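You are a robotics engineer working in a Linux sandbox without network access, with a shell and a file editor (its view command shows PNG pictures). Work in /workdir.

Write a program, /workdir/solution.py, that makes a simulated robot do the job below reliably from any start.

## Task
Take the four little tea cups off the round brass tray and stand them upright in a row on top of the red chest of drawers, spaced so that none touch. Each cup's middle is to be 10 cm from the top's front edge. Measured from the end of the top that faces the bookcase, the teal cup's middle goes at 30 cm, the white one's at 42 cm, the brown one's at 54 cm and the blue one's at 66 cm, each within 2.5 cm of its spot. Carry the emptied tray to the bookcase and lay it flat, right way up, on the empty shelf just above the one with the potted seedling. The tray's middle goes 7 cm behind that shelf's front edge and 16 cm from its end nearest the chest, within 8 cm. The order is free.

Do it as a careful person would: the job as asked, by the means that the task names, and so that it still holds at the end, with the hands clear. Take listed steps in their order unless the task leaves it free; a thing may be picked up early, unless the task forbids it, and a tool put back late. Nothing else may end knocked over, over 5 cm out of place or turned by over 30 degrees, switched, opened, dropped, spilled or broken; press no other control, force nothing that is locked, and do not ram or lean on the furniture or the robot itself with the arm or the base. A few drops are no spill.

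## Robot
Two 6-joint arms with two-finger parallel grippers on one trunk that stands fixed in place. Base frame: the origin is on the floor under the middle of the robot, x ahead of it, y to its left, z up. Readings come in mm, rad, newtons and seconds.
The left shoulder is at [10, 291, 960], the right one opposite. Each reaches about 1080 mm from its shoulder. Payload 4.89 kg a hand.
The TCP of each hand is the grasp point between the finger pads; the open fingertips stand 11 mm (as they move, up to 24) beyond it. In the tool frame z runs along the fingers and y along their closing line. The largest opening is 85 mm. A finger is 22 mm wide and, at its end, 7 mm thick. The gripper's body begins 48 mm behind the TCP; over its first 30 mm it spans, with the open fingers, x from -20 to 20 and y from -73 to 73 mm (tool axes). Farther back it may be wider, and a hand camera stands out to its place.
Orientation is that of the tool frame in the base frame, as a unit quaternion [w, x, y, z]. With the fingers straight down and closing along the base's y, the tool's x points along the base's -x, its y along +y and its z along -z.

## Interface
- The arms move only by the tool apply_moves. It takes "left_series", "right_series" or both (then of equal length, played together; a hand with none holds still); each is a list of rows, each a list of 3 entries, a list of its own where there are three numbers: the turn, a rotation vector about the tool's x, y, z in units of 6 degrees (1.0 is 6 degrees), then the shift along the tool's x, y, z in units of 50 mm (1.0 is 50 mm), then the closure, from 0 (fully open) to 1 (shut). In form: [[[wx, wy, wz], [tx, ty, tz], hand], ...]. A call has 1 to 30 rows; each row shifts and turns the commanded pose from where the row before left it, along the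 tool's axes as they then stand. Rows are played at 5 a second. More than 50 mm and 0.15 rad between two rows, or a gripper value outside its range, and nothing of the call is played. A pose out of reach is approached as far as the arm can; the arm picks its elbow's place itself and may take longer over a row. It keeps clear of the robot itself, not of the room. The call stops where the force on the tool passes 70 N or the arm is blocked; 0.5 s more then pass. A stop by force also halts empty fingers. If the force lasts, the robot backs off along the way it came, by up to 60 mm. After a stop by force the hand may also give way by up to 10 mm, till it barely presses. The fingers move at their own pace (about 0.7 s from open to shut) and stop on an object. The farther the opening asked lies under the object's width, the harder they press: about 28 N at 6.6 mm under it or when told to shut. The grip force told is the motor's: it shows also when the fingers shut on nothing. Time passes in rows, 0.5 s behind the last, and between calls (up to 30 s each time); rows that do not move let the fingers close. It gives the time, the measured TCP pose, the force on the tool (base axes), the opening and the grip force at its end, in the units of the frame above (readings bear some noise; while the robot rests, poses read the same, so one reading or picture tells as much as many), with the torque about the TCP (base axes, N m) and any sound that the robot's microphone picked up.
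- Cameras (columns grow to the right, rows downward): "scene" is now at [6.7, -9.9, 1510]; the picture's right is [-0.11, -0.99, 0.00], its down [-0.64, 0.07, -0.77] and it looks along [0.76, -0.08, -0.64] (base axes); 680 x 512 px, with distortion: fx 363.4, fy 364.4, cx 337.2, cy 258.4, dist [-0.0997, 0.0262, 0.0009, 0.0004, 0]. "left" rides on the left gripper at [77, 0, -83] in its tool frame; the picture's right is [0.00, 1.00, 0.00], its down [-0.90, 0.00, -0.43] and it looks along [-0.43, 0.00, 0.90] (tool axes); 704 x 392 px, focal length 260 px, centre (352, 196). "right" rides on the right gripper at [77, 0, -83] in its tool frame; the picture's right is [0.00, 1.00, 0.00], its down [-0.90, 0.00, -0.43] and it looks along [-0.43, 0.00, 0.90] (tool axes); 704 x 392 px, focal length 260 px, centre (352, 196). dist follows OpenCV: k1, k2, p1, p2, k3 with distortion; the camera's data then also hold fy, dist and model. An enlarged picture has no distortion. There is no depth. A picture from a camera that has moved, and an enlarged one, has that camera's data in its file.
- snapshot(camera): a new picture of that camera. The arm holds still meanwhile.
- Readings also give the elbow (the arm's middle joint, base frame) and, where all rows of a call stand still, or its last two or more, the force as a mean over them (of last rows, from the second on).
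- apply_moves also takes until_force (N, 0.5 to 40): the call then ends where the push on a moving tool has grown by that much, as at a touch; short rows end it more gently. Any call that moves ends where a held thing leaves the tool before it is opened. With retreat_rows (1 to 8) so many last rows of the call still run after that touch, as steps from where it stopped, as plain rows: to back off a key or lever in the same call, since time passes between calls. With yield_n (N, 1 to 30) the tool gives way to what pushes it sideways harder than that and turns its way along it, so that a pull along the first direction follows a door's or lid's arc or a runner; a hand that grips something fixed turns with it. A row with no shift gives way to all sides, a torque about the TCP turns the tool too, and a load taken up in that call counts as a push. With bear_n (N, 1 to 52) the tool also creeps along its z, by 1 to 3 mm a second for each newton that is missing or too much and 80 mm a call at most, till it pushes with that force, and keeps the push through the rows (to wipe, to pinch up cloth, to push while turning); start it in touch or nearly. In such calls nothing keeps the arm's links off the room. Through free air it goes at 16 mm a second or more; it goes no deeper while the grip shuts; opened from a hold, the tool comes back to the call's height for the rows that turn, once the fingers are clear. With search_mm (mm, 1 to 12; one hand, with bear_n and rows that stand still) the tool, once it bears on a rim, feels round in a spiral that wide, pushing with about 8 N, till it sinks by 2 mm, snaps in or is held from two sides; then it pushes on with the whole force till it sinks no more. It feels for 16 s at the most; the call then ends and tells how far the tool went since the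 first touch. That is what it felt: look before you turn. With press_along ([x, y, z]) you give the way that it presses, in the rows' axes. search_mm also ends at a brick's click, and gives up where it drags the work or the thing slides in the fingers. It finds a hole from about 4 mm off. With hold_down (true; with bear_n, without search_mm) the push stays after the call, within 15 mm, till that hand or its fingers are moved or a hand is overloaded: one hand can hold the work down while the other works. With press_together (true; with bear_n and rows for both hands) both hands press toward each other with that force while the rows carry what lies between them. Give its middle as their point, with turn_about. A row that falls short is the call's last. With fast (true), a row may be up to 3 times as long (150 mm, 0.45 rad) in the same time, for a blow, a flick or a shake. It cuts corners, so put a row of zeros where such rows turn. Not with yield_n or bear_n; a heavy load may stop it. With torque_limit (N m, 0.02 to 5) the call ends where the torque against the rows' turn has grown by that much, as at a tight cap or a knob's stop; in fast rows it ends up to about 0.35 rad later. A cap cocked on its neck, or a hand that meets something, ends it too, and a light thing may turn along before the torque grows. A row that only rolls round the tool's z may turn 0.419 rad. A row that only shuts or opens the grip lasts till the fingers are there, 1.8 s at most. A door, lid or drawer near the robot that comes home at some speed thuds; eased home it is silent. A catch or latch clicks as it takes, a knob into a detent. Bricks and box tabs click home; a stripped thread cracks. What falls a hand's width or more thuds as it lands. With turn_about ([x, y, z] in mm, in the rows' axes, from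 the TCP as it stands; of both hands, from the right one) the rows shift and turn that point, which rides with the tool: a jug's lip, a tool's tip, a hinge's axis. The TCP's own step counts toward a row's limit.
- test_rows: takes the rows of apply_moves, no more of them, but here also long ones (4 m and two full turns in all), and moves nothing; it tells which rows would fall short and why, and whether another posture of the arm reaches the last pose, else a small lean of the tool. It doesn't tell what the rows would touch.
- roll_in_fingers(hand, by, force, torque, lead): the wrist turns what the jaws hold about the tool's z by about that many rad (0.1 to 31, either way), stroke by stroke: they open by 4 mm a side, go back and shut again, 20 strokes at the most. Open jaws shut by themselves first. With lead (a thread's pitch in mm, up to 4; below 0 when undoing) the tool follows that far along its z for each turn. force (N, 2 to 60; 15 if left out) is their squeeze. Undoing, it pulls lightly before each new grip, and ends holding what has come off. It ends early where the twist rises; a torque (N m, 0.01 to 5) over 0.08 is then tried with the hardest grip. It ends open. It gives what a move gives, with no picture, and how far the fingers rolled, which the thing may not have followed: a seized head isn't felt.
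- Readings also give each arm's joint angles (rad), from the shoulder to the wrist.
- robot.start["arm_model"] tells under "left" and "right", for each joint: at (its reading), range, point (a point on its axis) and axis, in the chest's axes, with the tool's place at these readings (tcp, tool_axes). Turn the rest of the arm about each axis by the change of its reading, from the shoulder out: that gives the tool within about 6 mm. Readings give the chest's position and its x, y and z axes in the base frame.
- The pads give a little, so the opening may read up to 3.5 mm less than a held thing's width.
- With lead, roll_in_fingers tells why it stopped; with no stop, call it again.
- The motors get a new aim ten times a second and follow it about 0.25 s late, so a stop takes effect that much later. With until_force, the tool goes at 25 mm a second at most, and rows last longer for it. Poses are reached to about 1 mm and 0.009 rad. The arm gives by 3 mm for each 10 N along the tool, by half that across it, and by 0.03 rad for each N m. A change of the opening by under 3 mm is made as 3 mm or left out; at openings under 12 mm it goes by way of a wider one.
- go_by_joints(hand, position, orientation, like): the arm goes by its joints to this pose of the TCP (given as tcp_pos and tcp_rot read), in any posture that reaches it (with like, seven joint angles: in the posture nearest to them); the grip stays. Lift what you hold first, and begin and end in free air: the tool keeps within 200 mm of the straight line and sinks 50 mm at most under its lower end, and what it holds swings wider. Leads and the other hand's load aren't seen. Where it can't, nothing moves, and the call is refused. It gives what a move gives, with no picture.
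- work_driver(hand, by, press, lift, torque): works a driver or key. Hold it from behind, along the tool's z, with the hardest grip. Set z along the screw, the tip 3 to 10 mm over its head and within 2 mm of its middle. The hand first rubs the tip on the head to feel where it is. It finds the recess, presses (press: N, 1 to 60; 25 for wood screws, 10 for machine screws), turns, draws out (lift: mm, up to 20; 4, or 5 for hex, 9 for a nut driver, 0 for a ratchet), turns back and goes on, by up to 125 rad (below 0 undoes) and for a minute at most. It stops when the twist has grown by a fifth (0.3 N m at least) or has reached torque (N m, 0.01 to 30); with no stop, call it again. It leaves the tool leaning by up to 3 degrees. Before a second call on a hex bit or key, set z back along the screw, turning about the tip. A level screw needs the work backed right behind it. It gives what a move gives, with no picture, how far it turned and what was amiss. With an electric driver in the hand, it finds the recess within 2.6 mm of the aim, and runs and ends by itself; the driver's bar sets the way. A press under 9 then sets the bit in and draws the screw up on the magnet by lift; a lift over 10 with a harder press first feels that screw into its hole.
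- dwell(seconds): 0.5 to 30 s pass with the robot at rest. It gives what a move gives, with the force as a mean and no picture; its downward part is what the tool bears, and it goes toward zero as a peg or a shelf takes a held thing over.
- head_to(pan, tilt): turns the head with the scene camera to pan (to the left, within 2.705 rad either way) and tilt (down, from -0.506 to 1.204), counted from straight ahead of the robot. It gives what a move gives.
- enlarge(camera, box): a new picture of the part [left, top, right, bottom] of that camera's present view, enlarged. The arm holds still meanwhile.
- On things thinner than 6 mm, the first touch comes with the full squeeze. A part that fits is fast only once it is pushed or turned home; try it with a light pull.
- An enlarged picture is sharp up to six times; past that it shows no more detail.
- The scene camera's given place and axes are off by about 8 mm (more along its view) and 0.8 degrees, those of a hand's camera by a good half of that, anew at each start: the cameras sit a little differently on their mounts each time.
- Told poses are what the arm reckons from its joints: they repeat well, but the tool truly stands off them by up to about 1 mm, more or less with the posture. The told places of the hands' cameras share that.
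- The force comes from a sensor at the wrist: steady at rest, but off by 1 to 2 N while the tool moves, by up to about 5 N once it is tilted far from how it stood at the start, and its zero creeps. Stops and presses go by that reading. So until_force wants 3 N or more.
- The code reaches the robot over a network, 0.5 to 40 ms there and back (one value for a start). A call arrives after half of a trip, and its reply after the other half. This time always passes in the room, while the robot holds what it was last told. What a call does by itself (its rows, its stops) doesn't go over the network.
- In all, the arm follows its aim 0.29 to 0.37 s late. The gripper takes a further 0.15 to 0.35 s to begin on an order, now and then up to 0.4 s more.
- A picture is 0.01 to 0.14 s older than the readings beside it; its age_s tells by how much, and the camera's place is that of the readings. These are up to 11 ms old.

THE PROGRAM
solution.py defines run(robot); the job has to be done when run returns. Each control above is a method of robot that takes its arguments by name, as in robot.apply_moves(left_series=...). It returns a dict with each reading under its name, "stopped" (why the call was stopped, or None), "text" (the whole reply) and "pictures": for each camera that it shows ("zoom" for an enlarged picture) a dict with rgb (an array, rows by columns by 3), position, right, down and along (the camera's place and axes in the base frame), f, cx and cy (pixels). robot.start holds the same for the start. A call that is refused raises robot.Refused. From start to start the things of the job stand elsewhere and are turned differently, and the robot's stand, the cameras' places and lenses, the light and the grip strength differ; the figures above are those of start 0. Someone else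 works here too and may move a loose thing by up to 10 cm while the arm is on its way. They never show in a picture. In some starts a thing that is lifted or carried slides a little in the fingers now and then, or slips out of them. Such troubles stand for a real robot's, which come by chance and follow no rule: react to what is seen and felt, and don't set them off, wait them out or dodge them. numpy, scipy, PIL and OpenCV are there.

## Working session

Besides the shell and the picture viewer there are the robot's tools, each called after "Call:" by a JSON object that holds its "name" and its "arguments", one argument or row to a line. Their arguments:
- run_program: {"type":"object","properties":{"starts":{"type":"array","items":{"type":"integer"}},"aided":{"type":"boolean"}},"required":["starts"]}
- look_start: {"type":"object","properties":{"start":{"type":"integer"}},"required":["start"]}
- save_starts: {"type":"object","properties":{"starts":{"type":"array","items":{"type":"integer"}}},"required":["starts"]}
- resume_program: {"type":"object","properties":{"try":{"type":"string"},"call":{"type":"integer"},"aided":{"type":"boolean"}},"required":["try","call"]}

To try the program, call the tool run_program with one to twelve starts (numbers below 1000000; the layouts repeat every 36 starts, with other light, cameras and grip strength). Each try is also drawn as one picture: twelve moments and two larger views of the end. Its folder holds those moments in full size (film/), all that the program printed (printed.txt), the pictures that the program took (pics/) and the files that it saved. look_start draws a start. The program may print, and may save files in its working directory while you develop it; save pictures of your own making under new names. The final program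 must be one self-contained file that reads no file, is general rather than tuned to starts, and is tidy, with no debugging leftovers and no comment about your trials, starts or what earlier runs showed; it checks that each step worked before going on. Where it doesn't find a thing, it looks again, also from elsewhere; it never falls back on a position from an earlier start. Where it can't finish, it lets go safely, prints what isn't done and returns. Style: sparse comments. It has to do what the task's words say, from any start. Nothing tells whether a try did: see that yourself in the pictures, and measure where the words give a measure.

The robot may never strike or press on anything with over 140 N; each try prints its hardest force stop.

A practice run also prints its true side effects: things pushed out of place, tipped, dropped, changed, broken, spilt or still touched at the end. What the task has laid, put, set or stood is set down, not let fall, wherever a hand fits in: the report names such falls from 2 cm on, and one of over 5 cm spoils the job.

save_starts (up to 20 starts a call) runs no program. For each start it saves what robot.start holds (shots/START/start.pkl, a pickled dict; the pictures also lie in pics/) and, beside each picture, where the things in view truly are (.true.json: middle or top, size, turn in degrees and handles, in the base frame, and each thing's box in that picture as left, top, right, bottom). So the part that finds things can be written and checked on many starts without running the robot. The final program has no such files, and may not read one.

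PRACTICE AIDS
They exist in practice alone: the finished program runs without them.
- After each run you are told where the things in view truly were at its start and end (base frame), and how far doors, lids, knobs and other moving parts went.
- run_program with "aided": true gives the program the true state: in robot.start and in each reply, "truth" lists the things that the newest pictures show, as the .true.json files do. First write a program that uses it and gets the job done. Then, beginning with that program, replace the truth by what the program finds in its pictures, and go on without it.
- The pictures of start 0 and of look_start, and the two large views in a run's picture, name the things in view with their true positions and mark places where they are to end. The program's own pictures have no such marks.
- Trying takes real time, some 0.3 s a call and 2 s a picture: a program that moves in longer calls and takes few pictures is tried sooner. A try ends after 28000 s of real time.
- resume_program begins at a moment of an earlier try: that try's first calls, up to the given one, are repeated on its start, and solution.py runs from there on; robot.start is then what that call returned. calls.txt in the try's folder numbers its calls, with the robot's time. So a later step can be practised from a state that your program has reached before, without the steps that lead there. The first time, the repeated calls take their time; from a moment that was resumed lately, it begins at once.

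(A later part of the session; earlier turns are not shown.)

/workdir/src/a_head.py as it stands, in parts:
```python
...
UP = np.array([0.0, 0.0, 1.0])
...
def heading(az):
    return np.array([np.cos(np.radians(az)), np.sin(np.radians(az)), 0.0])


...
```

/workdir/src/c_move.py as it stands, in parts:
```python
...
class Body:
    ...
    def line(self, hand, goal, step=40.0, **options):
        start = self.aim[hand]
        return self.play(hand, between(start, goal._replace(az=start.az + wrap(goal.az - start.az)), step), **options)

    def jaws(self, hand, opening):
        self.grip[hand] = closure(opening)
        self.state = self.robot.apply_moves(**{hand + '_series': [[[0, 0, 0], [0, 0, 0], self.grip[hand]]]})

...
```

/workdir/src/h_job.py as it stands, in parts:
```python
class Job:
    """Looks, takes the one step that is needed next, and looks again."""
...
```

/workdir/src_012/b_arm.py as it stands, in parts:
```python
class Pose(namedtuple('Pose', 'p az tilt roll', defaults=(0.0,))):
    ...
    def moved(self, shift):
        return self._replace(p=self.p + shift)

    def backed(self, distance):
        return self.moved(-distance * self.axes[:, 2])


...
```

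```bash
cd /workdir && for s in 32 35; do echo "== $s"; grep -nE "holding|carry|move_cup" runs/015_start$s/dev.txt | awk '{print}' | cut -c1-230 | head -40; done
```

```text
== 32
69:69 118.5 left 18 ['move_cup', 'travel'] [661.0, -167.2, 1084.0] F [-0.6, -0.2, 0.2] T [0.01, -0.08, 0.01] w 76.3 0.0  
70:70 120.2 left 1 ['move_cup', 'aim_at_cup', 'line'] [661.1, -170.6, 1082.2] F [0.0, 0.7, 0.4] T [-0.1, 0.02, 0.0] w 76.3 0.1  
71:71 120.2 snapshot left ['move_cup', 'aim_at_cup', 'look'] [('cup', [667, -254, 976], 0), ('cup', [741, -259, 976], 0), ('cup', [661, -168, 976], 0), ('cup', [747, -173, 976], 0), ('ray', [721, -202, 959], 0)]
72:72 121.3 left 2 ['move_cup', 'aim_at_cup', 'line'] [661.4, -169.0, 1033.4] F [0.2, 0.2, 0.8] T [-0.01, 0.04, 0.01] w 76.3 0.1  
73:73 121.3 snapshot left ['move_cup', 'aim_at_cup', 'look'] [('cup', [667, -254, 976], 0), ('cup', [741, -259, 976], 0), ('cup', [661, -168, 976], 0), ('cup', [747, -173, 976], 0), ('ray', [721, -202, 959], 0)]
74:74 122.2 left 1 ['move_cup', 'line'] [661.2, -169.0, 1022.5] F [-0.3, 0.6, 1.1] T [-0.07, -0.02, 0.01] w 76.3 0.1  
75:75 124.0 left 5 ['move_cup', 'holding', 'line'] [660.8, -169.6, 993.4] F [-0.4, -0.2, 0.2] T [0.02, -0.03, 0.03] w 76.3 0.1  
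76:76 125.4 left 1 ['move_cup', 'holding', 'jaws'] [660.9, -169.5, 993.7] F [-0.2, 0.4, 1.4] T [0.02, -0.11, 0.03] w 61.2 37.4  
77:77 127.0 left 5 ['move_cup', 'holding', 'carry'] [660.8, -168.9, 1017.5] F [0.0, 0.3, -0.3] T [-0.05, 0.02, -0.01] w 61.2 37.8  
78:78 128.6 left 5 ['move_cup', 'carry'] [661.0, -169.5, 1052.4] F [-0.5, 0.1, 0.0] T [0.0, -0.05, -0.01] w 61.2 37.9  
79:79 128.6 snapshot left ['move_cup', 'look'] [('cup', [667, -254, 976], 0), ('cup', [741, -259, 976], 0), ('cup', [660, -169, 1035], 0), ('cup', [747, -173, 976], 0), ('ray', [721, -202, 959], 0)]
80:80 131.8 left 13 ['move_cup', 'carry'] [733.3, 127.9, 1049.2] F [-0.6, -0.3, 0.0] T [0.02, -0.07, 0.03] w 61.2 38.1  
81:81 134.5 left 10 ['move_cup', 'carry'] [733.3, 126.6, 999.4] F [-0.1, 0.0, 0.1] T [0.01, 0.0, 0.0] w 61.2 37.9  
82:82 136.6 left 11 ['move_cup', 'line'] [733.0, 127.4, 988.5] F [-0.5, 0.0, 1.2] T [-0.01, -0.04, 0.02] w 61.2 38.1 stopped in row 8 (left hand): the force on the tool changed by as much as was asked; the commanded pose now lies 
83:83 138.0 left 1 ['move_cup', 'jaws'] [733.0, 127.5, 988.4] F [0.0, 0.1, 0.6] T [0.0, 0.03, 0.01] w 85.3 0.0  
84:84 139.6 left 5 ['move_cup', 'line'] [733.0, 127.4, 1073.3] F [0.3, -0.3, 0.4] T [0.03, 0.06, -0.01] w 85.3 0.2  
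91:90 150.9 left 20 ['move_cup', 'travel'] [743.5, -177.5, 1081.9] F [-0.8, -0.3, 0.6] T [0.04, -0.09, 0.05] w 76.3 0.1  
92:91 151.7 left 1 ['move_cup', 'aim_at_cup', 'line'] [746.7, -174.8, 1082.6] F [-0.5, -0.2, 0.8] T [0.03, -0.06, 0.05] w 76.3 0.0  
93:92 151.7 snapshot left ['move_cup', 'aim_at_cup', 'look'] [('cup', [667, -254, 976], 0), ('cup', [741, -259, 976], 0), ('cup', [732, 128, 971], 0), ('cup', [747, -173, 976], 0), ('ray', [721, -202, 959], 0)]
94:93 152.8 left 2 ['move_cup', 'aim_at_cup', 'line'] [745.7, -175.3, 1033.2] F [-0.2, -0.4, 0.7] T [0.05, -0.02, 0.03] w 76.3 0.0  
95:94 152.8 snapshot left ['move_cup', 'aim_at_cup', 'look'] [('cup', [667, -254, 976], 0), ('cup', [741, -259, 976], 0), ('cup', [732, 128, 971], 0), ('cup', [747, -173, 976], 0), ('ray', [721, -202, 959], 0)]
96:95 153.7 left 1 ['move_cup', 'line'] [745.5, -175.2, 1023.3] F [-0.2, 0.6, 1.2] T [-0.05, 0.0, 0.02] w 76.3 0.0  
97:96 155.5 left 5 ['move_cup', 'holding', 'line'] [746.8, -175.1, 993.4] F [-0.4, -0.3, 1.2] T [0.08, -0.02, 0.04] w 76.3 0.0  
98:97 157.5 left 1 ['move_cup', 'holding', 'jaws'] [746.8, -175.1, 993.5] F [0.1, -0.5, 1.3] T [0.12, 0.0, 0.02] w 57.7 39.2  
99:98 159.1 left 5 ['move_cup', 'holding', 'carry'] [746.8, -175.8, 1018.3] F [-0.4, -0.2, 0.3] T [0.05, -0.02, 0.03] w 57.7 40.0  
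100:99 160.7 left 5 ['move_cup', 'carry'] [746.1, -174.8, 1052.8] F [-0.4, -0.2, 0.2] T [0.03, -0.04, 0.04] w 57.7 39.9  
101:100 160.7 snapshot left ['move_cup', 'look'] [('cup', [667, -254, 976], 0), ('cup', [741, -259, 976], 0), ('cup', [732, 128, 971], 0), ('cup', [746, -173, 1036], 1), ('ray', [721, -202, 959], 0)]
102:101 163.0 left 8 ['move_cup', 'carry'] [733.9, 6.8, 1048.2] F [-0.5, -0.1, -1.0] T [-0.02, -0.07, 0.01] w 57.7 39.4  
104:104 164.0 snapshot left ['move_cup', 'confirm_neighbours', 'look'] [('cup', [667, -254, 976], 0), ('cup', [741, -259, 976], 0), ('cup', [732, 128, 971], 0), ('cup', [733, 8, 1031], 1), ('ray', [721, -202, 959], 0)]
105:105 166.7 left 10 ['move_cup', 'carry'] [733.8, 5.9, 999.7] F [0.0, -0.3, -0.6] T [0.02, 0.0, 0.03] w 57.7 40.1  
106:106 168.7 left 11 ['move_cup', 'line'] [733.7, 7.2, 988.5] F [-0.6, 0.5, 0.7] T [-0.04, -0.04, 0.02] w 57.7 39.5 stopped in row 8 (left hand): the force on the tool changed by as much as was asked; the commanded pose now lies 
107:107 170.2 left 1 ['move_cup', 'jaws'] [733.7, 7.2, 988.4] F [-0.1, 0.4, -0.2] T [-0.07, -0.01, 0.0] w 85.3 0.0  
108:108 171.8 left 5 ['move_cup', 'line'] [733.6, 7.5, 1072.9] F [-0.2, -0.8, -0.5] T [0.07, -0.03, 0.03] w 85.3 0.1  
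115:114 183.6 left 20 ['move_cup', 'travel'] [667.2, -255.0, 1080.4] F [-0.7, 0.3, -0.4] T [-0.06, -0.1, 0.0] w 76.0 0.0  
116:115 184.4 left 1 ['move_cup', 'aim_at_cup', 'line'] [668.5, -254.7, 1082.6] F [-0.1, -0.6, -0.7] T [0.06, -0.05, 0.03] w 76.0 0.1  
117:116 184.4 snapshot left ['move_cup', 'aim_at_cup', 'look'] [('cup', [667, -254, 976], 0), ('cup', [741, -259, 976], 0), ('cup', [732, 128, 971], 0), ('cup', [732, 9, 971], 0), ('ray', [721, -202, 959], 0)]
118:117 185.4 left 2 ['move_cup', 'aim_at_cup', 'line'] [667.1, -255.8, 1034.1] F [-0.7, -0.1, 0.0] T [0.0, -0.08, 0.03] w 76.0 0.1  
119:118 185.4 snapshot left ['move_cup', 'aim_at_cup', 'look'] [('cup', [667, -254, 976], 0), ('cup', [741, -259, 976], 0), ('cup', [732, 128, 971], 0), ('cup', [732, 9, 971], 0), ('ray', [721, -202, 959], 0)]
120:119 186.3 left 1 ['move_cup', 'line'] [668.2, -254.5, 1022.0] F [-0.5, 0.3, -0.4] T [-0.06, -0.08, -0.01] w 76.0 0.1  
121:120 188.1 left 5 ['move_cup', 'holding', 'line'] [667.7, -255.9, 994.2] F [-0.2, -0.1, -0.1] T [0.02, -0.01, 0.03] w 76.0 0.1  
== 35
69:69 117.9 left 18 ['move_cup', 'travel'] [683.0, -141.2, 1083.5] F [-0.1, -0.7, 1.2] T [0.1, 0.0, 0.0] w 76.4 0.1  
70:70 118.7 left 1 ['move_cup', 'aim_at_cup', 'line'] [682.3, -142.6, 1083.5] F [-0.1, -1.1, 1.2] T [0.17, 0.0, 0.02] w 76.4 0.1  
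71:71 118.7 snapshot left ['move_cup', 'aim_at_cup', 'look'] [('cup', [666, -227, 976], 0), ('cup', [737, -249, 976], 0), ('cup', [681, -142, 976], 0), ('cup', [763, -167, 976], 0), ('ray', [731, -189, 959], 0)]
72:72 119.8 left 2 ['move_cup', 'aim_at_cup', 'line'] [680.3, -142.9, 1032.9] F [-0.1, -0.5, 0.7] T [0.06, -0.02, 0.03] w 76.4 0.1  
73:73 119.8 snapshot left ['move_cup', 'aim_at_cup', 'look'] [('cup', [666, -227, 976], 0), ('cup', [737, -249, 976], 0), ('cup', [681, -142, 976], 0), ('cup', [763, -167, 976], 0), ('ray', [731, -189, 959], 0)]
74:74 120.7 left 1 ['move_cup', 'line'] [681.6, -143.1, 1023.2] F [0.2, -0.6, 1.3] T [0.08, 0.03, 0.01] w 76.4 0.1  
75:75 122.5 left 5 ['move_cup', 'holding', 'line'] [681.5, -143.2, 993.0] F [0.6, -1.0, 1.0] T [0.16, 0.08, 0.0] w 76.4 0.0  
76:76 123.8 left 1 ['move_cup', 'holding', 'jaws'] [681.4, -143.2, 993.3] F [0.4, -0.8, 1.9] T [0.13, 0.08, 0.0] w 60.8 26.6  
77:77 125.4 left 5 ['move_cup', 'holding', 'carry'] [680.9, -143.2, 1017.3] F [0.1, -0.4, 0.0] T [0.07, 0.01, 0.0] w 60.8 26.3  
78:78 127.0 left 5 ['move_cup', 'carry'] [681.1, -143.4, 1052.9] F [-0.1, -0.9, 0.0] T [0.12, -0.02, 0.01] w 60.8 25.9  
79:79 127.0 snapshot left ['move_cup', 'look'] [('cup', [666, -227, 976], 0), ('cup', [737, -249, 976], 0), ('cup', [680, -142, 1036], 1), ('cup', [763, -167, 976], 0), ('ray', [731, -189, 959], 0)]
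80:80 130.1 left 12 ['move_cup', 'carry'] [736.0, 126.1, 1048.2] F [0.1, 0.0, 0.6] T [0.02, 0.01, 0.01] w 60.0 24.0  
81:81 132.7 left 10 ['move_cup', 'carry'] [736.3, 126.7, 1000.1] F [0.4, -0.2, 0.8] T [0.05, 0.06, 0.01] w 60.0 23.9  
82:82 134.5 left 11 ['move_cup', 'line'] [736.8, 126.6, 990.9] F [0.1, -1.0, 1.7] T [0.15, -0.02, 0.02] w 60.0 24.4 stopped in row 7 (left hand): the force on the tool changed by as much as was asked; the commanded pose now lies o
83:83 135.9 left 1 ['move_cup', 'jaws'] [736.7, 126.6, 990.9] F [-0.1, -0.8, 1.5] T [0.14, 0.0, 0.02] w 85.2 0.0  
84:84 137.6 left 5 ['move_cup', 'line'] [736.5, 126.5, 1073.0] F [0.0, -0.9, 0.5] T [0.12, -0.01, 0.01] w 85.2 0.0  
91:90 150.9 left 30 ['move_cup', 'travel'] [653.9, -207.2, 1073.4] F [-0.1, -1.4, 0.9] T [0.16, 0.01, 0.04] w 76.4 0.0  
92:91 151.7 left 1 ['move_cup', 'travel'] [667.3, -227.5, 1083.5] F [-0.2, -0.7, 1.2] T [0.1, -0.01, 0.02] w 76.4 0.0  
93:92 152.5 left 1 ['move_cup', 'aim_at_cup', 'line'] [667.8, -226.0, 1082.1] F [-0.1, -0.9, 1.2] T [0.13, 0.0, 0.03] w 76.4 0.0  
94:93 152.5 snapshot left ['move_cup', 'aim_at_cup', 'look'] [('cup', [666, -227, 976], 0), ('cup', [737, -249, 976], 0), ('cup', [736, 128, 971], 0), ('cup', [763, -167, 976], 0), ('ray', [731, -189, 959], 0)]
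95:94 153.8 left 2 ['move_cup', 'aim_at_cup', 'line'] [665.8, -227.8, 1033.6] F [0.0, -0.7, 0.9] T [0.1, 0.0, 0.01] w 76.4 0.0  
96:95 153.8 snapshot left ['move_cup', 'aim_at_cup', 'look'] [('cup', [666, -227, 976], 0), ('cup', [737, -249, 976], 0), ('cup', [736, 128, 971], 0), ('cup', [763, -167, 976], 0), ('ray', [731, -189, 959], 0)]
97:96 154.7 left 1 ['move_cup', 'line'] [666.7, -226.8, 1022.7] F [0.0, -1.1, 1.1] T [0.15, 0.02, 0.03] w 76.4 0.1  
98:97 156.5 left 5 ['move_cup', 'holding', 'line'] [666.8, -227.2, 993.5] F [-0.2, -1.4, 0.8] T [0.19, -0.03, 0.05] w 76.4 0.1  
99:98 157.9 left 1 ['move_cup', 'holding', 'jaws'] [666.8, -227.2, 993.8] F [-0.2, -1.4, 1.5] T [0.19, -0.04, 0.05] w 61.2 28.1  
100:99 159.6 left 5 ['move_cup', 'holding', 'carry'] [667.0, -226.8, 1017.6] F [-0.2, -0.8, 0.6] T [0.11, -0.01, 0.02] w 61.2 28.3  
101:100 161.2 left 5 ['move_cup', 'carry'] [666.4, -227.3, 1052.1] F [0.5, -0.9, -0.3] T [0.11, 0.06, 0.01] w 61.2 28.5  
102:101 161.2 snapshot left ['move_cup', 'look'] [('cup', [666, -227, 1035], 0), ('cup', [737, -249, 976], 0), ('cup', [736, 128, 971], 0), ('cup', [763, -167, 976], 0), ('ray', [731, -189, 959], 0)]
103:102 167.9 left 30 ['move_cup', 'carry'] [709.1, 129.9, 1049.1] F [-0.4, 0.2, -0.4] T [-0.03, -0.08, 0.02] w 60.8 26.3  
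104:103 172.5 left 20 ['move_cup', 'carry'] [736.3, 367.3, 1048.2] F [0.0, -0.8, 0.7] T [0.13, 0.02, 0.02] w 60.8 26.6  
105:104 175.1 left 10 ['move_cup', 'carry'] [736.7, 366.5, 1000.4] F [0.1, -0.9, 0.6] T [0.13, 0.03, 0.04] w 60.8 26.4  
106:105 177.0 left 11 ['move_cup', 'line'] [736.9, 367.1, 989.2] F [-0.1, -0.9, 1.4] T [0.12, 0.0, 0.03] w 60.8 26.5 stopped in row 7 (left hand): the force on the tool changed by as much as was asked; the commanded pose now lies 
107:106 178.4 left 1 ['move_cup', 'jaws'] [737.0, 367.1, 989.2] F [0.0, -0.7, 0.9] T [0.09, 0.0, 0.03] w 85.2 0.1  
108:107 180.0 left 5 ['move_cup', 'line'] [736.1, 367.0, 1072.5] F [0.1, -1.2, 0.7] T [0.18, 0.02, 0.02] w 85.2 0.0  
116:115 194.6 left 20 ['move_cup', 'travel'] [760.2, -170.2, 1080.4] F [0.4, -1.2, 2.3] T [0.23, 0.08, 0.01] w 76.4 0.1  
117:116 195.4 left 1 ['move_cup', 'aim_at_cup', 'line'] [763.4, -167.9, 1083.3] F [0.3, -1.3, 1.8] T [0.26, 0.05, 0.01] w 76.4 0.1  
118:117 195.4 snapshot left ['move_cup', 'aim_at_cup', 'look'] [('cup', [736, 367, 971], 0), ('cup', [737, -249, 976], 0), ('cup', [736, 128, 971], 0), ('cup', [763, -167, 976], 0), ('ray', [731, -189, 959], 0)]
119:118 196.5 left 2 ['move_cup', 'aim_at_cup', 'line'] [763.5, -168.5, 1033.9] F [-0.1, -1.5, 2.3] T [0.29, 0.01, 0.04] w 76.4 0.1  
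120:119 196.5 snapshot left ['move_cup', 'aim_at_cup', 'look'] [('cup', [736, 367, 971], 0), ('cup', [737, -249, 976], 0), ('cup', [736, 128, 971], 0), ('cup', [763, -167, 976], 0), ('ray', [731, -189, 959], 0)]
121:120 197.4 left 1 ['move_cup', 'line'] [762.9, -168.9, 1022.7] F [0.7, -1.3, 1.9] T [0.25, 0.11, 0.0] w 76.4 0.0  
```

```bash
cd /workdir && for s in 32 35; do echo "== $s"; n=$(grep -nE " w (4[0-9]|5[0-3])\.[0-9] " runs/015_start$s/dev.txt | grep -E "carry" | head -1 | cut -d: -f1); sed -n "$((n-5)),$((n+9))p" runs/015_start$s/dev.txt | cut -c1-300; done
```

```text
== 32
118 185.4 snapshot left ['move_cup', 'aim_at_cup', 'look'] [('cup', [667, -254, 976], 0), ('cup', [741, -259, 976], 0), ('cup', [732, 128, 971], 0), ('cup', [732, 9, 971], 0), ('ray', [721, -202, 959], 0)]
119 186.3 left 1 ['move_cup', 'line'] [668.2, -254.5, 1022.0] F [-0.5, 0.3, -0.4] T [-0.06, -0.08, -0.01] w 76.0 0.1  
120 188.1 left 5 ['move_cup', 'holding', 'line'] [667.7, -255.9, 994.2] F [-0.2, -0.1, -0.1] T [0.02, -0.01, 0.03] w 76.0 0.1  
121 190.1 left 1 ['move_cup', 'holding', 'jaws'] [667.7, -255.7, 994.5] F [0.1, -0.4, 2.6] T [0.03, 0.0, 0.04] w 58.0 39.6  
122 191.7 left 5 ['move_cup', 'holding', 'carry'] [668.1, -255.6, 1017.5] F [-0.5, 0.0, -0.7] T [-0.03, -0.06, 0.02] w 58.0 39.9  
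123 193.4 left 5 ['move_cup', 'carry'] [667.8, -255.4, 1053.5] F [0.0, -0.3, -0.4] T [0.02, -0.03, 0.0] w 46.4 0.0 stopped in row 5 (left hand): the held thing left the tool; the commanded pose is now the measured one 
124 194.4 left 1 ['move_cup', 'holding', 'jaws'] [667.8, -255.4, 1054.0] F [0.0, -0.1, -0.7] T [0.0, -0.02, 0.01] w 76.3 0.0  
125 195.2 left 1 ['move_cup', 'line'] [667.9, -255.2, 1072.1] F [-0.1, 0.0, -0.7] T [-0.04, -0.04, 0.0] w 76.3 0.1  
126 200.0 left 20 ['look_over', 'park', 'travel'] [330.5, 439.2, 899.1] F [0.2, -0.1, 0.3] T [0.01, 0.03, -0.01] w 76.3 0.1  
128 201.2 enlarge scene ['see_tray', 'zoom', 'enlarge'] [('cup', [669, -252, 976], 0), ('cup', [741, -259, 976], 0), ('cup', [732, 128, 971], 0), ('cup', [732, 9, 971], 0), ('ray', [721, -202, 959], 0)]
130 202.6 enlarge scene ['look_over', 'zoom', 'enlarge'] [('cup', [669, -252, 976], 0), ('cup', [741, -259, 976], 0), ('cup', [732, 128, 971], 0), ('cup', [732, 9, 971], 0), ('ray', [721, -202, 959], 0)]
# seen {'blue': array([ 669., -252.,  998.]), 'brown': array([ 741., -259.,  998.]), 'teal': array([731.,   8., 993.]), 'white': array([731., 127., 993.])} [ 719. -202.  950.]
# seen err {'blue': array([-0.4, -0.3]), 'brown': array([-0.4,  0.2]), 'teal': array([-0.6, -0.9]), 'white': array([-0.8, -0.6])} [-1.8  0.1]
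# move Move(colour='blue', hand='left', pick=Pose(p=array([ 670.7, -252.3,  993.3]), az=-180, tilt=-25, roll=0.0), drop=Pose(p=array([734.7, 368.7, 988.3]), az=-160, tilt=-25, roll=0.0))
131 209.9 left 30 ['move_cup', 'travel'] [673.4, -251.0, 1080.1] F [0.1, -0.7, -0.7] T [0.09, -0.03, 0.03] w 76.3 0.1  
== 35
145 231.8 snapshot left ['move_cup', 'aim_at_cup', 'look'] [('cup', [736, 367, 971], 0), ('cup', [737, -249, 976], 0), ('cup', [736, 128, 971], 0), ('cup', [736, 7, 971], 0), ('ray', [731, -189, 959], 0)]
146 232.7 left 1 ['move_cup', 'line'] [739.2, -250.8, 1023.2] F [0.2, -1.8, 2.8] T [0.37, 0.16, 0.07] w 76.0 0.1  
147 234.5 left 5 ['move_cup', 'holding', 'line'] [738.7, -249.9, 992.9] F [0.4, -1.8, 2.6] T [0.37, 0.17, 0.06] w 76.0 0.0  
148 236.9 left 1 ['move_cup', 'holding', 'jaws'] [738.6, -250.1, 994.1] F [0.5, -2.0, 3.0] T [0.41, 0.18, 0.07] w 58.0 29.3  
149 238.5 left 5 ['move_cup', 'holding', 'carry'] [739.1, -250.8, 1018.4] F [0.7, -1.9, 1.4] T [0.34, 0.16, 0.04] w 58.0 29.3  
150 239.9 left 5 ['move_cup', 'carry'] [738.5, -250.4, 1052.2] F [0.0, -1.5, 2.3] T [0.3, 0.1, 0.05] w 46.8 0.1 stopped in row 5 (left hand): the held thing left the tool; the commanded pose is now the measured one 
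151 241.1 left 1 ['move_cup', 'holding', 'jaws'] [738.6, -250.4, 1051.8] F [-0.1, -1.4, 2.5] T [0.29, 0.09, 0.04] w 76.4 0.0  
152 242.1 left 2 ['move_cup', 'line'] [738.6, -250.5, 1074.1] F [0.2, -1.6, 1.9] T [0.31, 0.11, 0.04] w 76.4 0.0  
153 247.7 left 24 ['look_over', 'park', 'travel'] [329.4, 438.7, 896.5] F [-0.1, -0.3, 0.4] T [0.03, -0.03, 0.01] w 76.4 0.1  
155 249.2 enlarge scene ['see_tray', 'zoom', 'enlarge'] [('cup', [736, 367, 971], 0), ('cup', [735, -248, 976], 0), ('cup', [736, 128, 971], 0), ('cup', [736, 7, 971], 0), ('ray', [731, -189, 959], 0)]
157 250.5 enlarge scene ['look_over', 'zoom', 'enlarge'] [('cup', [736, 367, 971], 0), ('cup', [735, -248, 976], 0), ('cup', [736, 128, 971], 0), ('cup', [736, 7, 971], 0), ('ray', [731, -189, 959], 0)]
159 251.8 enlarge scene ['look_over', 'zoom', 'enlarge'] [('cup', [736, 367, 971], 0), ('cup', [735, -248, 976], 0), ('cup', [736, 128, 971], 0), ('cup', [736, 7, 971], 0), ('ray', [731, -189, 959], 0)]
# seen {'brown': array([ 736., -248.,  998.]), 'teal': array([736.,   7., 993.]), 'white': array([736., 128., 993.]), 'blue': array([735., 367., 993.])} [ 729. -188.  950.]
# seen err {'brown': array([0.6, 0.1]), 'teal': array([0.5, 0.3]), 'white': array([0. , 0.3]), 'blue': array([-1.4, -0.2])} [-1.6  0.5]
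# move Move(colour='brown', hand='left', pick=Pose(p=array([ 736.1, -250.8,  993.8]), az=100, tilt=-35, roll=0.0), drop=Pose(p=array([736. , 244.8, 988.8]), az=100, tilt=-35, roll=0.0))
```

```bash
cd /workdir && cp solution.py sol_015.py && cp -r src src_015 && cat > src/z_inj_tray.py <<'EOF'


_carry = Job.carry_tray
_done = []
def carry_inj(self, hand):
    global TRAY_ALONG
    if _done:
        return _carry(self, hand)
    rng = np.random.default_rng(int(self.robot.start['pictures']['scene']['rgb'].sum()))
    along, push = [(245, 0), (225, 60), (160, 75), (240, 35), (125, 70)][rng.integers(5)]
    print('inject', along, push)
    TRAY_ALONG = along
    try:
        _carry(self, hand)
    finally:
        TRAY_ALONG = 160
    _done.append(1)
    if push:
        b = self.body
        pose = b.aim[hand]
        b.jaws(hand, 0)
        grip = pose.backed(-70)
        u = heading(grip.az)
        b.line(hand, grip.moved(-50 * u + 8 * UP), 15)
        b.line(hand, grip.moved((push - 33) * u + 8 * UP), 4, until_force=12)
        b.line(hand, pose, 15)
Job.carry_tray = carry_inj
EOF
sh mk.sh a_head.py b_arm.py c_move.py d_view.py e_find.py f_eyes.py g_plan.py h_job.py z_dev.py z_inj_tray.py && python3 -c "import ast;ast.parse(open('solution.py').read())"
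```

```text
(no output)
```

Call:
{"name": "run_program", "arguments": {
  "starts": [1,3,4,13,14],
  "aided": true
}}

```text
start 1: the program ran to its end; ended at 380 s after 245 calls; force stops 0; side effects: none; picture: runs/016_start1/film.png
truly, at the start (base frame, mm): tea cup middle [612.0, -159.0, 976.0], turned 106.0 degrees; apothecary chest top top [767.0, 200.0, 950.0], turned -90.0 degrees; tea cup middle [641.0, -228.0, 976.0], turned 106.0 degrees; tea cup middle [687.0, -116.0, 976.0], turned 106.0 degrees; tea cup middle [720.0, -195.0, 976.0], turned 106.0 degrees; offering tray middle [683.0, -185.0, 959.0], turned 106.0 degrees; bookcase fourth shelf top [792.0, -740.0, 1140.0], turned -90.0 degrees
truly, at the end (base frame, mm): tea cup middle [686.0, 370.0, 971.0], turned 106.0 degrees; apothecary chest top top [767.0, 200.0, 950.0], turned -90.0 degrees; tea cup middle [686.0, 250.0, 971.0], turned 105.0 degrees; tea cup middle [688.0, 129.0, 971.0], turned 106.0 degrees; tea cup middle [688.0, 9.0, 971.0], turned 146.0 degrees; offering tray middle [725.0, -545.0, 1149.0], turned 90.0 degrees; apothecary chest letters drawer middle [717.0, 554.0, 847.0], slid to 0.0 (shut 0.0, open 230.0); apothecary chest polish drawer middle [717.0, 318.0, 847.0], slid to 0.0 (shut 0.0, open 230.0); book middle [765.0, -464.0, 910.0], turned 0.0 degrees; book middle [769.0, -422.0, 920.0], turned 0.0 degrees; apothecary chest cones drawer middle [717.0, 554.0, 708.0], slid to 0.0 (shut 0.0, open 230.0); apothecary chest holders drawer middle [717.0, 318.0, 708.0], slid to 0.0 (shut 0.0, open 230.0)
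truly, parts that move: apothecary chest letters drawer slides from 0 (shut) to 230 (open) mm: 0 at the start, 0 to 0 on the way, 0 at the end; apothecary chest polish drawer slides from 0 (shut) to 230 (open) mm: 0 at the start, 0 to 0 on the way, 0 at the end; apothecary chest cones drawer slides from 0 (shut) to 230 (open) mm: 0 at the start, 0 to 0 on the way, 0 at the end; apothecary chest holders drawer slides from 0 (shut) to 230 (open) mm: 0 at the start, 0 to 0 on the way, 0 at the end; apothecary chest odds drawer slides from 0 (shut) to 230 (open) mm: 0 at the start, 0 to 0 on the way, 0 at the end; apothecary chest gifts drawer slides from 0 (shut) to 230 (open) mm: 0 at the start, 0 to 0 on the way, 0 at the end; apothecary chest keys drawer slides from 0 (shut) to 230 (open) mm: 0 at the start, 0 to 0 on the way, 0 at the end; apothecary chest tickets drawer slides from 0 (shut) to 230 (open) mm: 0 at the start, 0 to 0 on the way, 0 at the end
inject 160 75
Done.

start 3: the program ran to its end; ended at 362 s after 222 calls; force stops 0; side effects: none; picture: runs/016_start3/film.png
truly, at the start (base frame, mm): tea cup middle [628.0, -95.0, 976.0], turned 71.0 degrees; apothecary chest top top [767.0, 250.0, 950.0], turned -90.0 degrees; tea cup middle [612.0, -168.0, 976.0], turned 71.0 degrees; tea cup middle [714.0, -103.0, 976.0], turned 71.0 degrees; tea cup middle [696.0, -186.0, 976.0], turned 71.0 degrees; offering tray middle [671.0, -157.0, 959.0], turned 71.0 degrees; bookcase fourth shelf top [792.0, -690.0, 1140.0], turned -90.0 degrees
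truly, at the end (base frame, mm): tea cup middle [688.0, 418.0, 971.0], turned 61.0 degrees; apothecary chest top top [767.0, 250.0, 950.0], turned -90.0 degrees; tea cup middle [687.0, 299.0, 971.0], turned 58.0 degrees; tea cup middle [688.0, 179.0, 971.0], turned 51.0 degrees; tea cup middle [688.0, 59.0, 971.0], turned 78.0 degrees; offering tray middle [727.0, -488.0, 1149.0], turned 57.0 degrees; apothecary chest polish drawer middle [717.0, 368.0, 847.0], slid to 0.0 (shut 0.0, open 230.0); brass water pot middle [668.0, 660.0, 1011.0], turned 90.0 degrees; apothecary chest letters drawer middle [716.0, 604.0, 847.0], slid to 0.0 (shut 0.0, open 230.0); book middle [765.0, -414.0, 910.0], turned 0.0 degrees; apothecary chest holders drawer middle [717.0, 368.0, 708.0], slid to 0.0 (shut 0.0, open 230.0); book middle [769.0, -372.0, 920.0], turned 0.0 degrees
truly, parts that move: apothecary chest polish drawer slides from 0 (shut) to 230 (open) mm: 0 at the start, 0 to 0 on the way, 0 at the end; apothecary chest letters drawer slides from 0 (shut) to 230 (open) mm: 0 at the start, 0 to 0 on the way, 0 at the end; apothecary chest holders drawer slides from 0 (shut) to 230 (open) mm: 0 at the start, 0 to 0 on the way, 0 at the end; apothecary chest odds drawer slides from 0 (shut) to 230 (open) mm: 0 at the start, 0 to 0 on the way, 0 at the end; apothecary chest gifts drawer slides from 0 (shut) to 230 (open) mm: 0 at the start, 0 to 0 on the way, 0 at the end; apothecary chest keys drawer slides from 0 (shut) to 230 (open) mm: 0 at the start, 0 to 0 on the way, 0 at the end; apothecary chest tickets drawer slides from 0 (shut) to 230 (open) mm: 0 at the start, 0 to 0 on the way, 0 at the end; apothecary chest cones drawer slides from 0 (shut) to 230 (open) mm: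 0 at the start, 0 to 0 on the way, 0 at the end
inject 160 75
Done.

start 4: the program ran to its end; ended at 324 s after 199 calls; force stops 0; side effects: none; picture: runs/016_start4/film.png
truly, at the start (base frame, mm): tea cup middle [597.0, -126.0, 976.0], turned 90.0 degrees; apothecary chest top top [767.0, 200.0, 950.0], turned -90.0 degrees; tea cup middle [605.0, -200.0, 976.0], turned 90.0 degrees; tea cup middle [680.0, -105.0, 976.0], turned 90.0 degrees; tea cup middle [690.0, -190.0, 976.0], turned 90.0 degrees; offering tray middle [657.0, -170.0, 959.0], turned 90.0 degrees; bookcase fourth shelf top [792.0, -740.0, 1140.0], turned -90.0 degrees
truly, at the end (base frame, mm): tea cup middle [687.0, 368.0, 971.0], turned 90.0 degrees; apothecary chest top top [767.0, 200.0, 950.0], turned -90.0 degrees; tea cup middle [688.0, 248.0, 971.0], turned 100.0 degrees; tea cup middle [688.0, 129.0, 971.0], turned 89.0 degrees; tea cup middle [687.0, 9.0, 971.0], turned 110.0 degrees; offering tray middle [775.0, -529.0, 1149.0], turned 79.0 degrees; apothecary chest letters drawer middle [717.0, 554.0, 847.0], slid to 0.0 (shut 0.0, open 230.0); apothecary chest polish drawer middle [717.0, 318.0, 847.0], slid to 0.0 (shut 0.0, open 230.0); book middle [765.0, -464.0, 910.0], turned 0.0 degrees; book middle [769.0, -422.0, 920.0], turned 0.0 degrees; apothecary chest cones drawer middle [717.0, 554.0, 708.0], slid to 0.0 (shut 0.0, open 230.0); apothecary chest holders drawer middle [717.0, 318.0, 708.0], slid to 0.0 (shut 0.0, open 230.0); book middle [766.0, -545.0, 904.0], turned 0.0 degrees; book middle [776.0, -383.0, 901.0], turned 0.0 degrees
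truly, parts that move: apothecary chest letters drawer slides from 0 (shut) to 230 (open) mm: 0 at the start, 0 to 0 on the way, 0 at the end; apothecary chest polish drawer slides from 0 (shut) to 230 (open) mm: 0 at the start, 0 to 0 on the way, 0 at the end; apothecary chest cones drawer slides from 0 (shut) to 230 (open) mm: 0 at the start, 0 to 0 on the way, 0 at the end; apothecary chest holders drawer slides from 0 (shut) to 230 (open) mm: 0 at the start, 0 to 0 on the way, 0 at the end; apothecary chest odds drawer slides from 0 (shut) to 230 (open) mm: 0 at the start, 0 to 0 on the way, 0 at the end; apothecary chest gifts drawer slides from 0 (shut) to 230 (open) mm: 0 at the start, 0 to 0 on the way, 0 at the end; apothecary chest keys drawer slides from 0 (shut) to 230 (open) mm: 0 at the start, 0 to 0 on the way, 0 at the end; apothecary chest tickets drawer slides from 0 (shut) to 230 (open) mm: 0 at the start, 0 to 0 on the way, 0 at the end
inject 160 75
Done.

start 13: the program ran to its end; ended at 342 s after 218 calls; force stops 0; side effects: none; picture: runs/016_start13/film.png
truly, at the start (base frame, mm): tea cup middle [663.0, -232.0, 976.0], turned 115.0 degrees; apothecary chest top top [817.0, 150.0, 950.0], turned -90.0 degrees; tea cup middle [702.0, -295.0, 976.0], turned 115.0 degrees; tea cup middle [730.0, -178.0, 976.0], turned 115.0 degrees; tea cup middle [775.0, -250.0, 976.0], turned 115.0 degrees; offering tray middle [737.0, -246.0, 959.0], turned 115.0 degrees; bookcase fourth shelf top [842.0, -790.0, 1140.0], turned -90.0 degrees
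truly, at the end (base frame, mm): tea cup middle [737.0, 319.0, 971.0], turned 120.0 degrees; apothecary chest top top [817.0, 150.0, 950.0], turned -90.0 degrees; tea cup middle [736.0, 198.0, 971.0], turned 145.0 degrees; tea cup middle [738.0, 78.0, 971.0], turned 113.0 degrees; tea cup middle [738.0, -40.0, 971.0], turned 102.0 degrees; offering tray middle [775.0, -543.0, 1149.0], turned 107.0 degrees; apothecary chest letters drawer middle [767.0, 504.0, 847.0], slid to 0.0 (shut 0.0, open 230.0)
truly, parts that move: apothecary chest letters drawer slides from 0 (shut) to 230 (open) mm: 0 at the start, 0 to 0 on the way, 0 at the end; apothecary chest odds drawer slides from 0 (shut) to 230 (open) mm: 0 at the start, 0 to 0 on the way, 0 at the end; apothecary chest gifts drawer slides from 0 (shut) to 230 (open) mm: 0 at the start, 0 to 0 on the way, 0 at the end; apothecary chest keys drawer slides from 0 (shut) to 230 (open) mm: 0 at the start, 0 to 0 on the way, 0 at the end; apothecary chest tickets drawer slides from 0 (shut) to 230 (open) mm: 0 at the start, 0 to 0 on the way, 0 at the end; apothecary chest polish drawer slides from 0 (shut) to 230 (open) mm: 0 at the start, 0 to 0 on the way, 0 at the end; apothecary chest resins drawer slides from 0 (shut) to 230 (open) mm: 0 at the start, 0 to 0 on the way, 0 at the end; apothecary chest incense drawer slides from 0 (shut) to 230 (open) mm: 0 at the start, 0 to 0 on the way, 0 at the end
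inject 125 70
Done.

start 14: the program ran to its end; ended at 373 s after 242 calls; force stops 0; side effects: none; picture: runs/016_start14/film.png
truly, at the start (base frame, mm): tea cup middle [752.0, -182.0, 976.0], turned 23.0 degrees; apothecary chest top top [817.0, 150.0, 950.0], turned -90.0 degrees; tea cup middle [687.0, -218.0, 976.0], turned 23.0 degrees; tea cup middle [804.0, -251.0, 976.0], turned 23.0 degrees; tea cup middle [729.0, -293.0, 976.0], turned 23.0 degrees; offering tray middle [735.0, -255.0, 959.0], turned 23.0 degrees; bookcase fourth shelf top [842.0, -790.0, 1140.0], turned -90.0 degrees
truly, at the end (base frame, mm): tea cup middle [737.0, 318.0, 971.0], turned 21.0 degrees; apothecary chest top top [817.0, 150.0, 950.0], turned -90.0 degrees; tea cup middle [737.0, 199.0, 971.0], turned 19.0 degrees; tea cup middle [737.0, 78.0, 971.0], turned 24.0 degrees; tea cup middle [738.0, -42.0, 971.0], turned 23.0 degrees; offering tray middle [770.0, -570.0, 1149.0], turned 10.0 degrees; brass water pot middle [721.0, 560.0, 1011.0], turned 90.0 degrees; apothecary chest letters drawer middle [767.0, 504.0, 847.0], slid to 0.0 (shut 0.0, open 230.0)
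truly, parts that move: apothecary chest letters drawer slides from 0 (shut) to 230 (open) mm: 0 at the start, 0 to 0 on the way, 0 at the end; apothecary chest odds drawer slides from 0 (shut) to 230 (open) mm: 0 at the start, 0 to 0 on the way, 0 at the end; apothecary chest gifts drawer slides from 0 (shut) to 230 (open) mm: 0 at the start, 0 to 0 on the way, 0 at the end; apothecary chest keys drawer slides from 0 (shut) to 230 (open) mm: 0 at the start, 0 to 0 on the way, 0 at the end; apothecary chest polish drawer slides from 0 (shut) to 230 (open) mm: 0 at the start, 0 to 0 on the way, 0 at the end; apothecary chest tickets drawer slides from 0 (shut) to 230 (open) mm: 0 at the start, 0 to 0 on the way, 0 at the end; apothecary chest resins drawer slides from 0 (shut) to 230 (open) mm: 0 at the start, 0 to 0 on the way, 0 at the end; apothecary chest incense drawer slides from 0 (shut) to 230 (open) mm: 0 at the start, 0 to 0 on the way, 0 at the end
Trying again, as the white cup or its neighbour is not where it was.
inject 240 35
Done.
```

```bash
cd /workdir && for s in 1 14; do echo "== $s"; grep -E "draw_tray|carry_tray|carry_inj|set_down" runs/016_start$s/dev.txt | grep -v snapshot | tail -22 | sed -E "s/stopped in row ([0-9]+).*/STOP \1/" | cut -c1-175; done
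```

```text
== 1
206 310.6 right 23 ['carry_inj', 'carry_tray', 'travel'] [493.8, -183.5, 1058.8] F [1.9, 4.3, -1.9] T [-0.23, -0.19, -0.54] w 40.4 0.1  
208 312.9 right 5 ['carry_inj', 'carry_tray', 'line'] [493.3, -182.4, 980.3] F [1.5, 4.6, -0.2] T [-0.23, 0.02, -0.57] w 40.4 0.1  
209 315.9 right 10 ['carry_tray', 'holding', 'line'] [550.6, -181.8, 958.4] F [1.4, 3.7, -0.9] T [-0.2, -0.08, -0.46] w 40.0 0.2  
210 317.3 right 1 ['carry_tray', 'holding', 'jaws'] [550.9, -181.9, 959.1] F [2.9, 4.6, 2.7] T [-0.49, 0.11, -0.47] w 9.2 20.0  
211 319.0 right 5 ['carry_tray', 'holding', 'carry'] [548.9, -183.5, 983.7] F [2.4, 4.3, -6.9] T [-0.2, 0.28, -0.54] w 9.6 19.8  
212 325.6 right 30 ['carry_inj', 'carry_tray', 'carry'] [434.7, -343.6, 1200.2] F [0.8, 3.5, -6.9] T [-0.08, 0.23, -0.45] w 9.6 19.5  
213 330.2 right 20 ['carry_inj', 'carry_tray', 'carry'] [625.2, -499.8, 1200.2] F [1.4, 3.4, -6.6] T [-0.09, 0.31, -0.41] w 9.6 20.0  
214 332.4 right 8 ['carry_tray', 'set_down', 'line'] [625.4, -500.7, 1163.1] F [0.7, 4.3, -6.2] T [-0.12, 0.3, -0.52] w 9.6 19.3  
215 334.7 right 11 ['carry_tray', 'set_down', 'line'] [624.6, -500.2, 1149.8] F [1.9, 3.8, -3.2] T [-0.3, 0.21, -0.35] w 9.2 19.2 STOP 9
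216 336.1 right 1 ['carry_inj', 'carry_tray', 'jaws'] [625.6, -500.0, 1149.6] F [1.7, 3.3, -2.2] T [-0.23, -0.23, -0.44] w 40.0 0.2  
217 337.8 right 5 ['carry_inj', 'carry_tray', 'line'] [560.5, -487.2, 1173.7] F [2.0, 3.9, -2.0] T [-0.23, -0.2, -0.53] w 40.0 0.1  
218 339.0 right 1 ['carry_inj', 'jaws'] [560.4, -487.2, 1173.8] F [1.6, 3.4, -1.8] T [-0.21, -0.18, -0.45] w 0.0 16.8  
219 340.0 right 2 ['carry_inj', 'line'] [574.9, -489.7, 1157.8] F [1.0, 3.8, -1.8] T [-0.23, -0.21, -0.47] w 0.0 16.2  
220 345.5 right 24 ['carry_inj', 'line'] [665.5, -508.5, 1157.2] F [-0.7, 4.4, -2.0] T [-0.23, -0.17, -0.46] w 0.0 15.9  
221 347.7 right 8 ['carry_inj', 'line'] [561.4, -486.5, 1174.3] F [1.6, 3.6, -2.3] T [-0.23, -0.24, -0.46] w 0.0 16.5  
231 362.5 right 13 ['draw_tray', 'travel'] [711.5, -542.7, 1237.6] F [0.5, 2.3, 0.2] T [-0.26, 0.05, -0.19] w 40.0 0.1  
233 363.6 right 2 ['draw_tray', 'line'] [710.9, -544.7, 1192.1] F [1.3, 2.5, -0.2] T [-0.27, 0.09, -0.2] w 40.0 0.1  
234 366.0 right 13 ['draw_tray', 'line'] [711.1, -544.6, 1170.3] F [-1.3, 2.7, 2.6] T [-0.28, 0.05, -0.2] w 40.0 0.2 STOP 10
235 366.8 right 1 ['draw_tray', 'line'] [710.8, -544.5, 1172.9] F [0.5, 2.2, -0.1] T [-0.25, 0.04, -0.18] w 40.0 0.0  
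236 370.9 right 17 ['draw_tray', 'line'] [626.8, -544.6, 1174.9] F [2.7, 2.9, 3.2] T [-0.17, 0.0, -0.15] w 40.0 0.5  
237 371.7 right 1 ['draw_tray', 'line'] [634.9, -544.4, 1171.8] F [0.5, 2.8, -0.1] T [-0.31, 0.03, -0.24] w 40.0 0.0  
238 372.7 right 2 ['draw_tray', 'line'] [635.2, -545.7, 1234.3] F [1.3, 2.0, 0.0] T [-0.22, 0.13, -0.17] w 40.0 0.1  
== 14
198 302.1 right 5 ['carry_inj', 'carry_tray', 'line'] [611.2, -616.5, 1171.3] F [1.7, -1.6, -0.5] T [0.06, 0.12, 0.17] w 40.3 0.2  
199 303.6 right 1 ['carry_inj', 'jaws'] [611.3, -616.5, 1171.3] F [1.7, -1.9, -0.5] T [0.07, 0.12, 0.21] w 0.0 24.4  
200 304.6 right 2 ['carry_inj', 'line'] [625.6, -620.3, 1155.7] F [1.2, -1.3, -0.8] T [0.02, 0.04, 0.18] w 0.0 24.2  
201 307.8 right 13 ['carry_inj', 'line'] [677.0, -631.7, 1155.8] F [0.5, -0.8, -2.5] T [0.03, 0.16, 0.12] w 0.0 24.8  
202 309.4 right 5 ['carry_inj', 'line'] [611.3, -617.3, 1172.8] F [1.9, -1.1, -1.0] T [0.04, 0.06, 0.12] w 0.0 24.8  
210 323.3 right 15 ['draw_tray', 'travel'] [727.2, -657.0, 1236.8] F [0.3, -1.4, -0.8] T [0.13, 0.01, 0.12] w 39.9 0.0  
212 324.4 right 2 ['draw_tray', 'line'] [727.0, -658.6, 1189.4] F [0.5, -0.7, -0.5] T [0.05, 0.07, 0.06] w 39.9 0.0  
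213 326.9 right 13 ['draw_tray', 'line'] [726.7, -657.6, 1168.3] F [0.8, -0.9, 0.4] T [0.02, 0.03, 0.07] w 39.9 0.5 STOP 10
214 327.8 right 1 ['draw_tray', 'line'] [726.6, -657.7, 1171.8] F [0.2, -0.9, -1.0] T [0.09, -0.01, 0.08] w 39.9 0.0  
215 330.4 right 10 ['draw_tray', 'line'] [677.3, -657.6, 1171.6] F [3.4, -0.9, 1.5] T [0.17, -0.02, 0.12] w 39.9 0.1  
216 331.2 right 1 ['draw_tray', 'line'] [684.6, -657.2, 1170.6] F [0.6, -1.0, -0.9] T [0.1, 0.03, 0.1] w 39.9 0.1  
217 332.2 right 2 ['draw_tray', 'line'] [684.8, -658.4, 1231.4] F [0.7, -1.6, -0.6] T [0.16, 0.09, 0.13] w 39.9 0.1  
225 345.5 right 23 ['carry_inj', 'carry_tray', 'travel'] [621.3, -658.9, 1247.9] F [1.7, -0.1, -1.0] T [-0.01, 0.03, 0.04] w 39.9 0.0  
227 347.2 right 5 ['carry_inj', 'carry_tray', 'line'] [620.9, -658.5, 1168.7] F [1.9, -0.3, -0.3] T [-0.01, 0.17, 0.08] w 39.9 0.0  
228 350.2 right 11 ['carry_tray', 'holding', 'line'] [676.7, -658.6, 1149.4] F [1.2, -0.3, -0.7] T [0.0, 0.07, 0.07] w 39.9 0.1  
229 351.9 right 1 ['carry_tray', 'holding', 'jaws'] [676.9, -658.8, 1148.9] F [1.6, -1.4, -0.8] T [0.19, 0.38, 0.09] w 9.2 32.5  
230 353.6 right 5 ['carry_tray', 'holding', 'carry'] [676.8, -658.1, 1174.2] F [1.5, -0.2, -5.7] T [-0.01, 0.54, 0.05] w 9.2 32.4  
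231 355.6 right 7 ['carry_inj', 'carry_tray', 'carry'] [672.7, -571.5, 1199.9] F [1.3, -1.0, -5.6] T [0.02, 0.53, 0.16] w 9.2 32.2  
232 357.9 right 8 ['carry_tray', 'set_down', 'line'] [673.0, -571.7, 1162.8] F [1.8, -0.7, -5.5] T [0.03, 0.57, 0.13] w 9.2 31.9  
233 360.2 right 11 ['carry_tray', 'set_down', 'line'] [672.7, -571.3, 1147.8] F [1.1, -0.4, -4.5] T [-0.01, 0.51, 0.1] w 8.9 32.4 STOP 9
234 361.5 right 1 ['carry_inj', 'carry_tray', 'jaws'] [672.7, -571.3, 1148.1] F [1.4, -0.5, -0.4] T [0.02, 0.11, 0.11] w 40.3 0.0  
235 363.1 right 5 ['carry_inj', 'carry_tray', 'line'] [607.0, -571.1, 1171.7] F [1.6, -0.3, -0.3] T [0.02, 0.12, 0.07] w 40.3 0.0  
```

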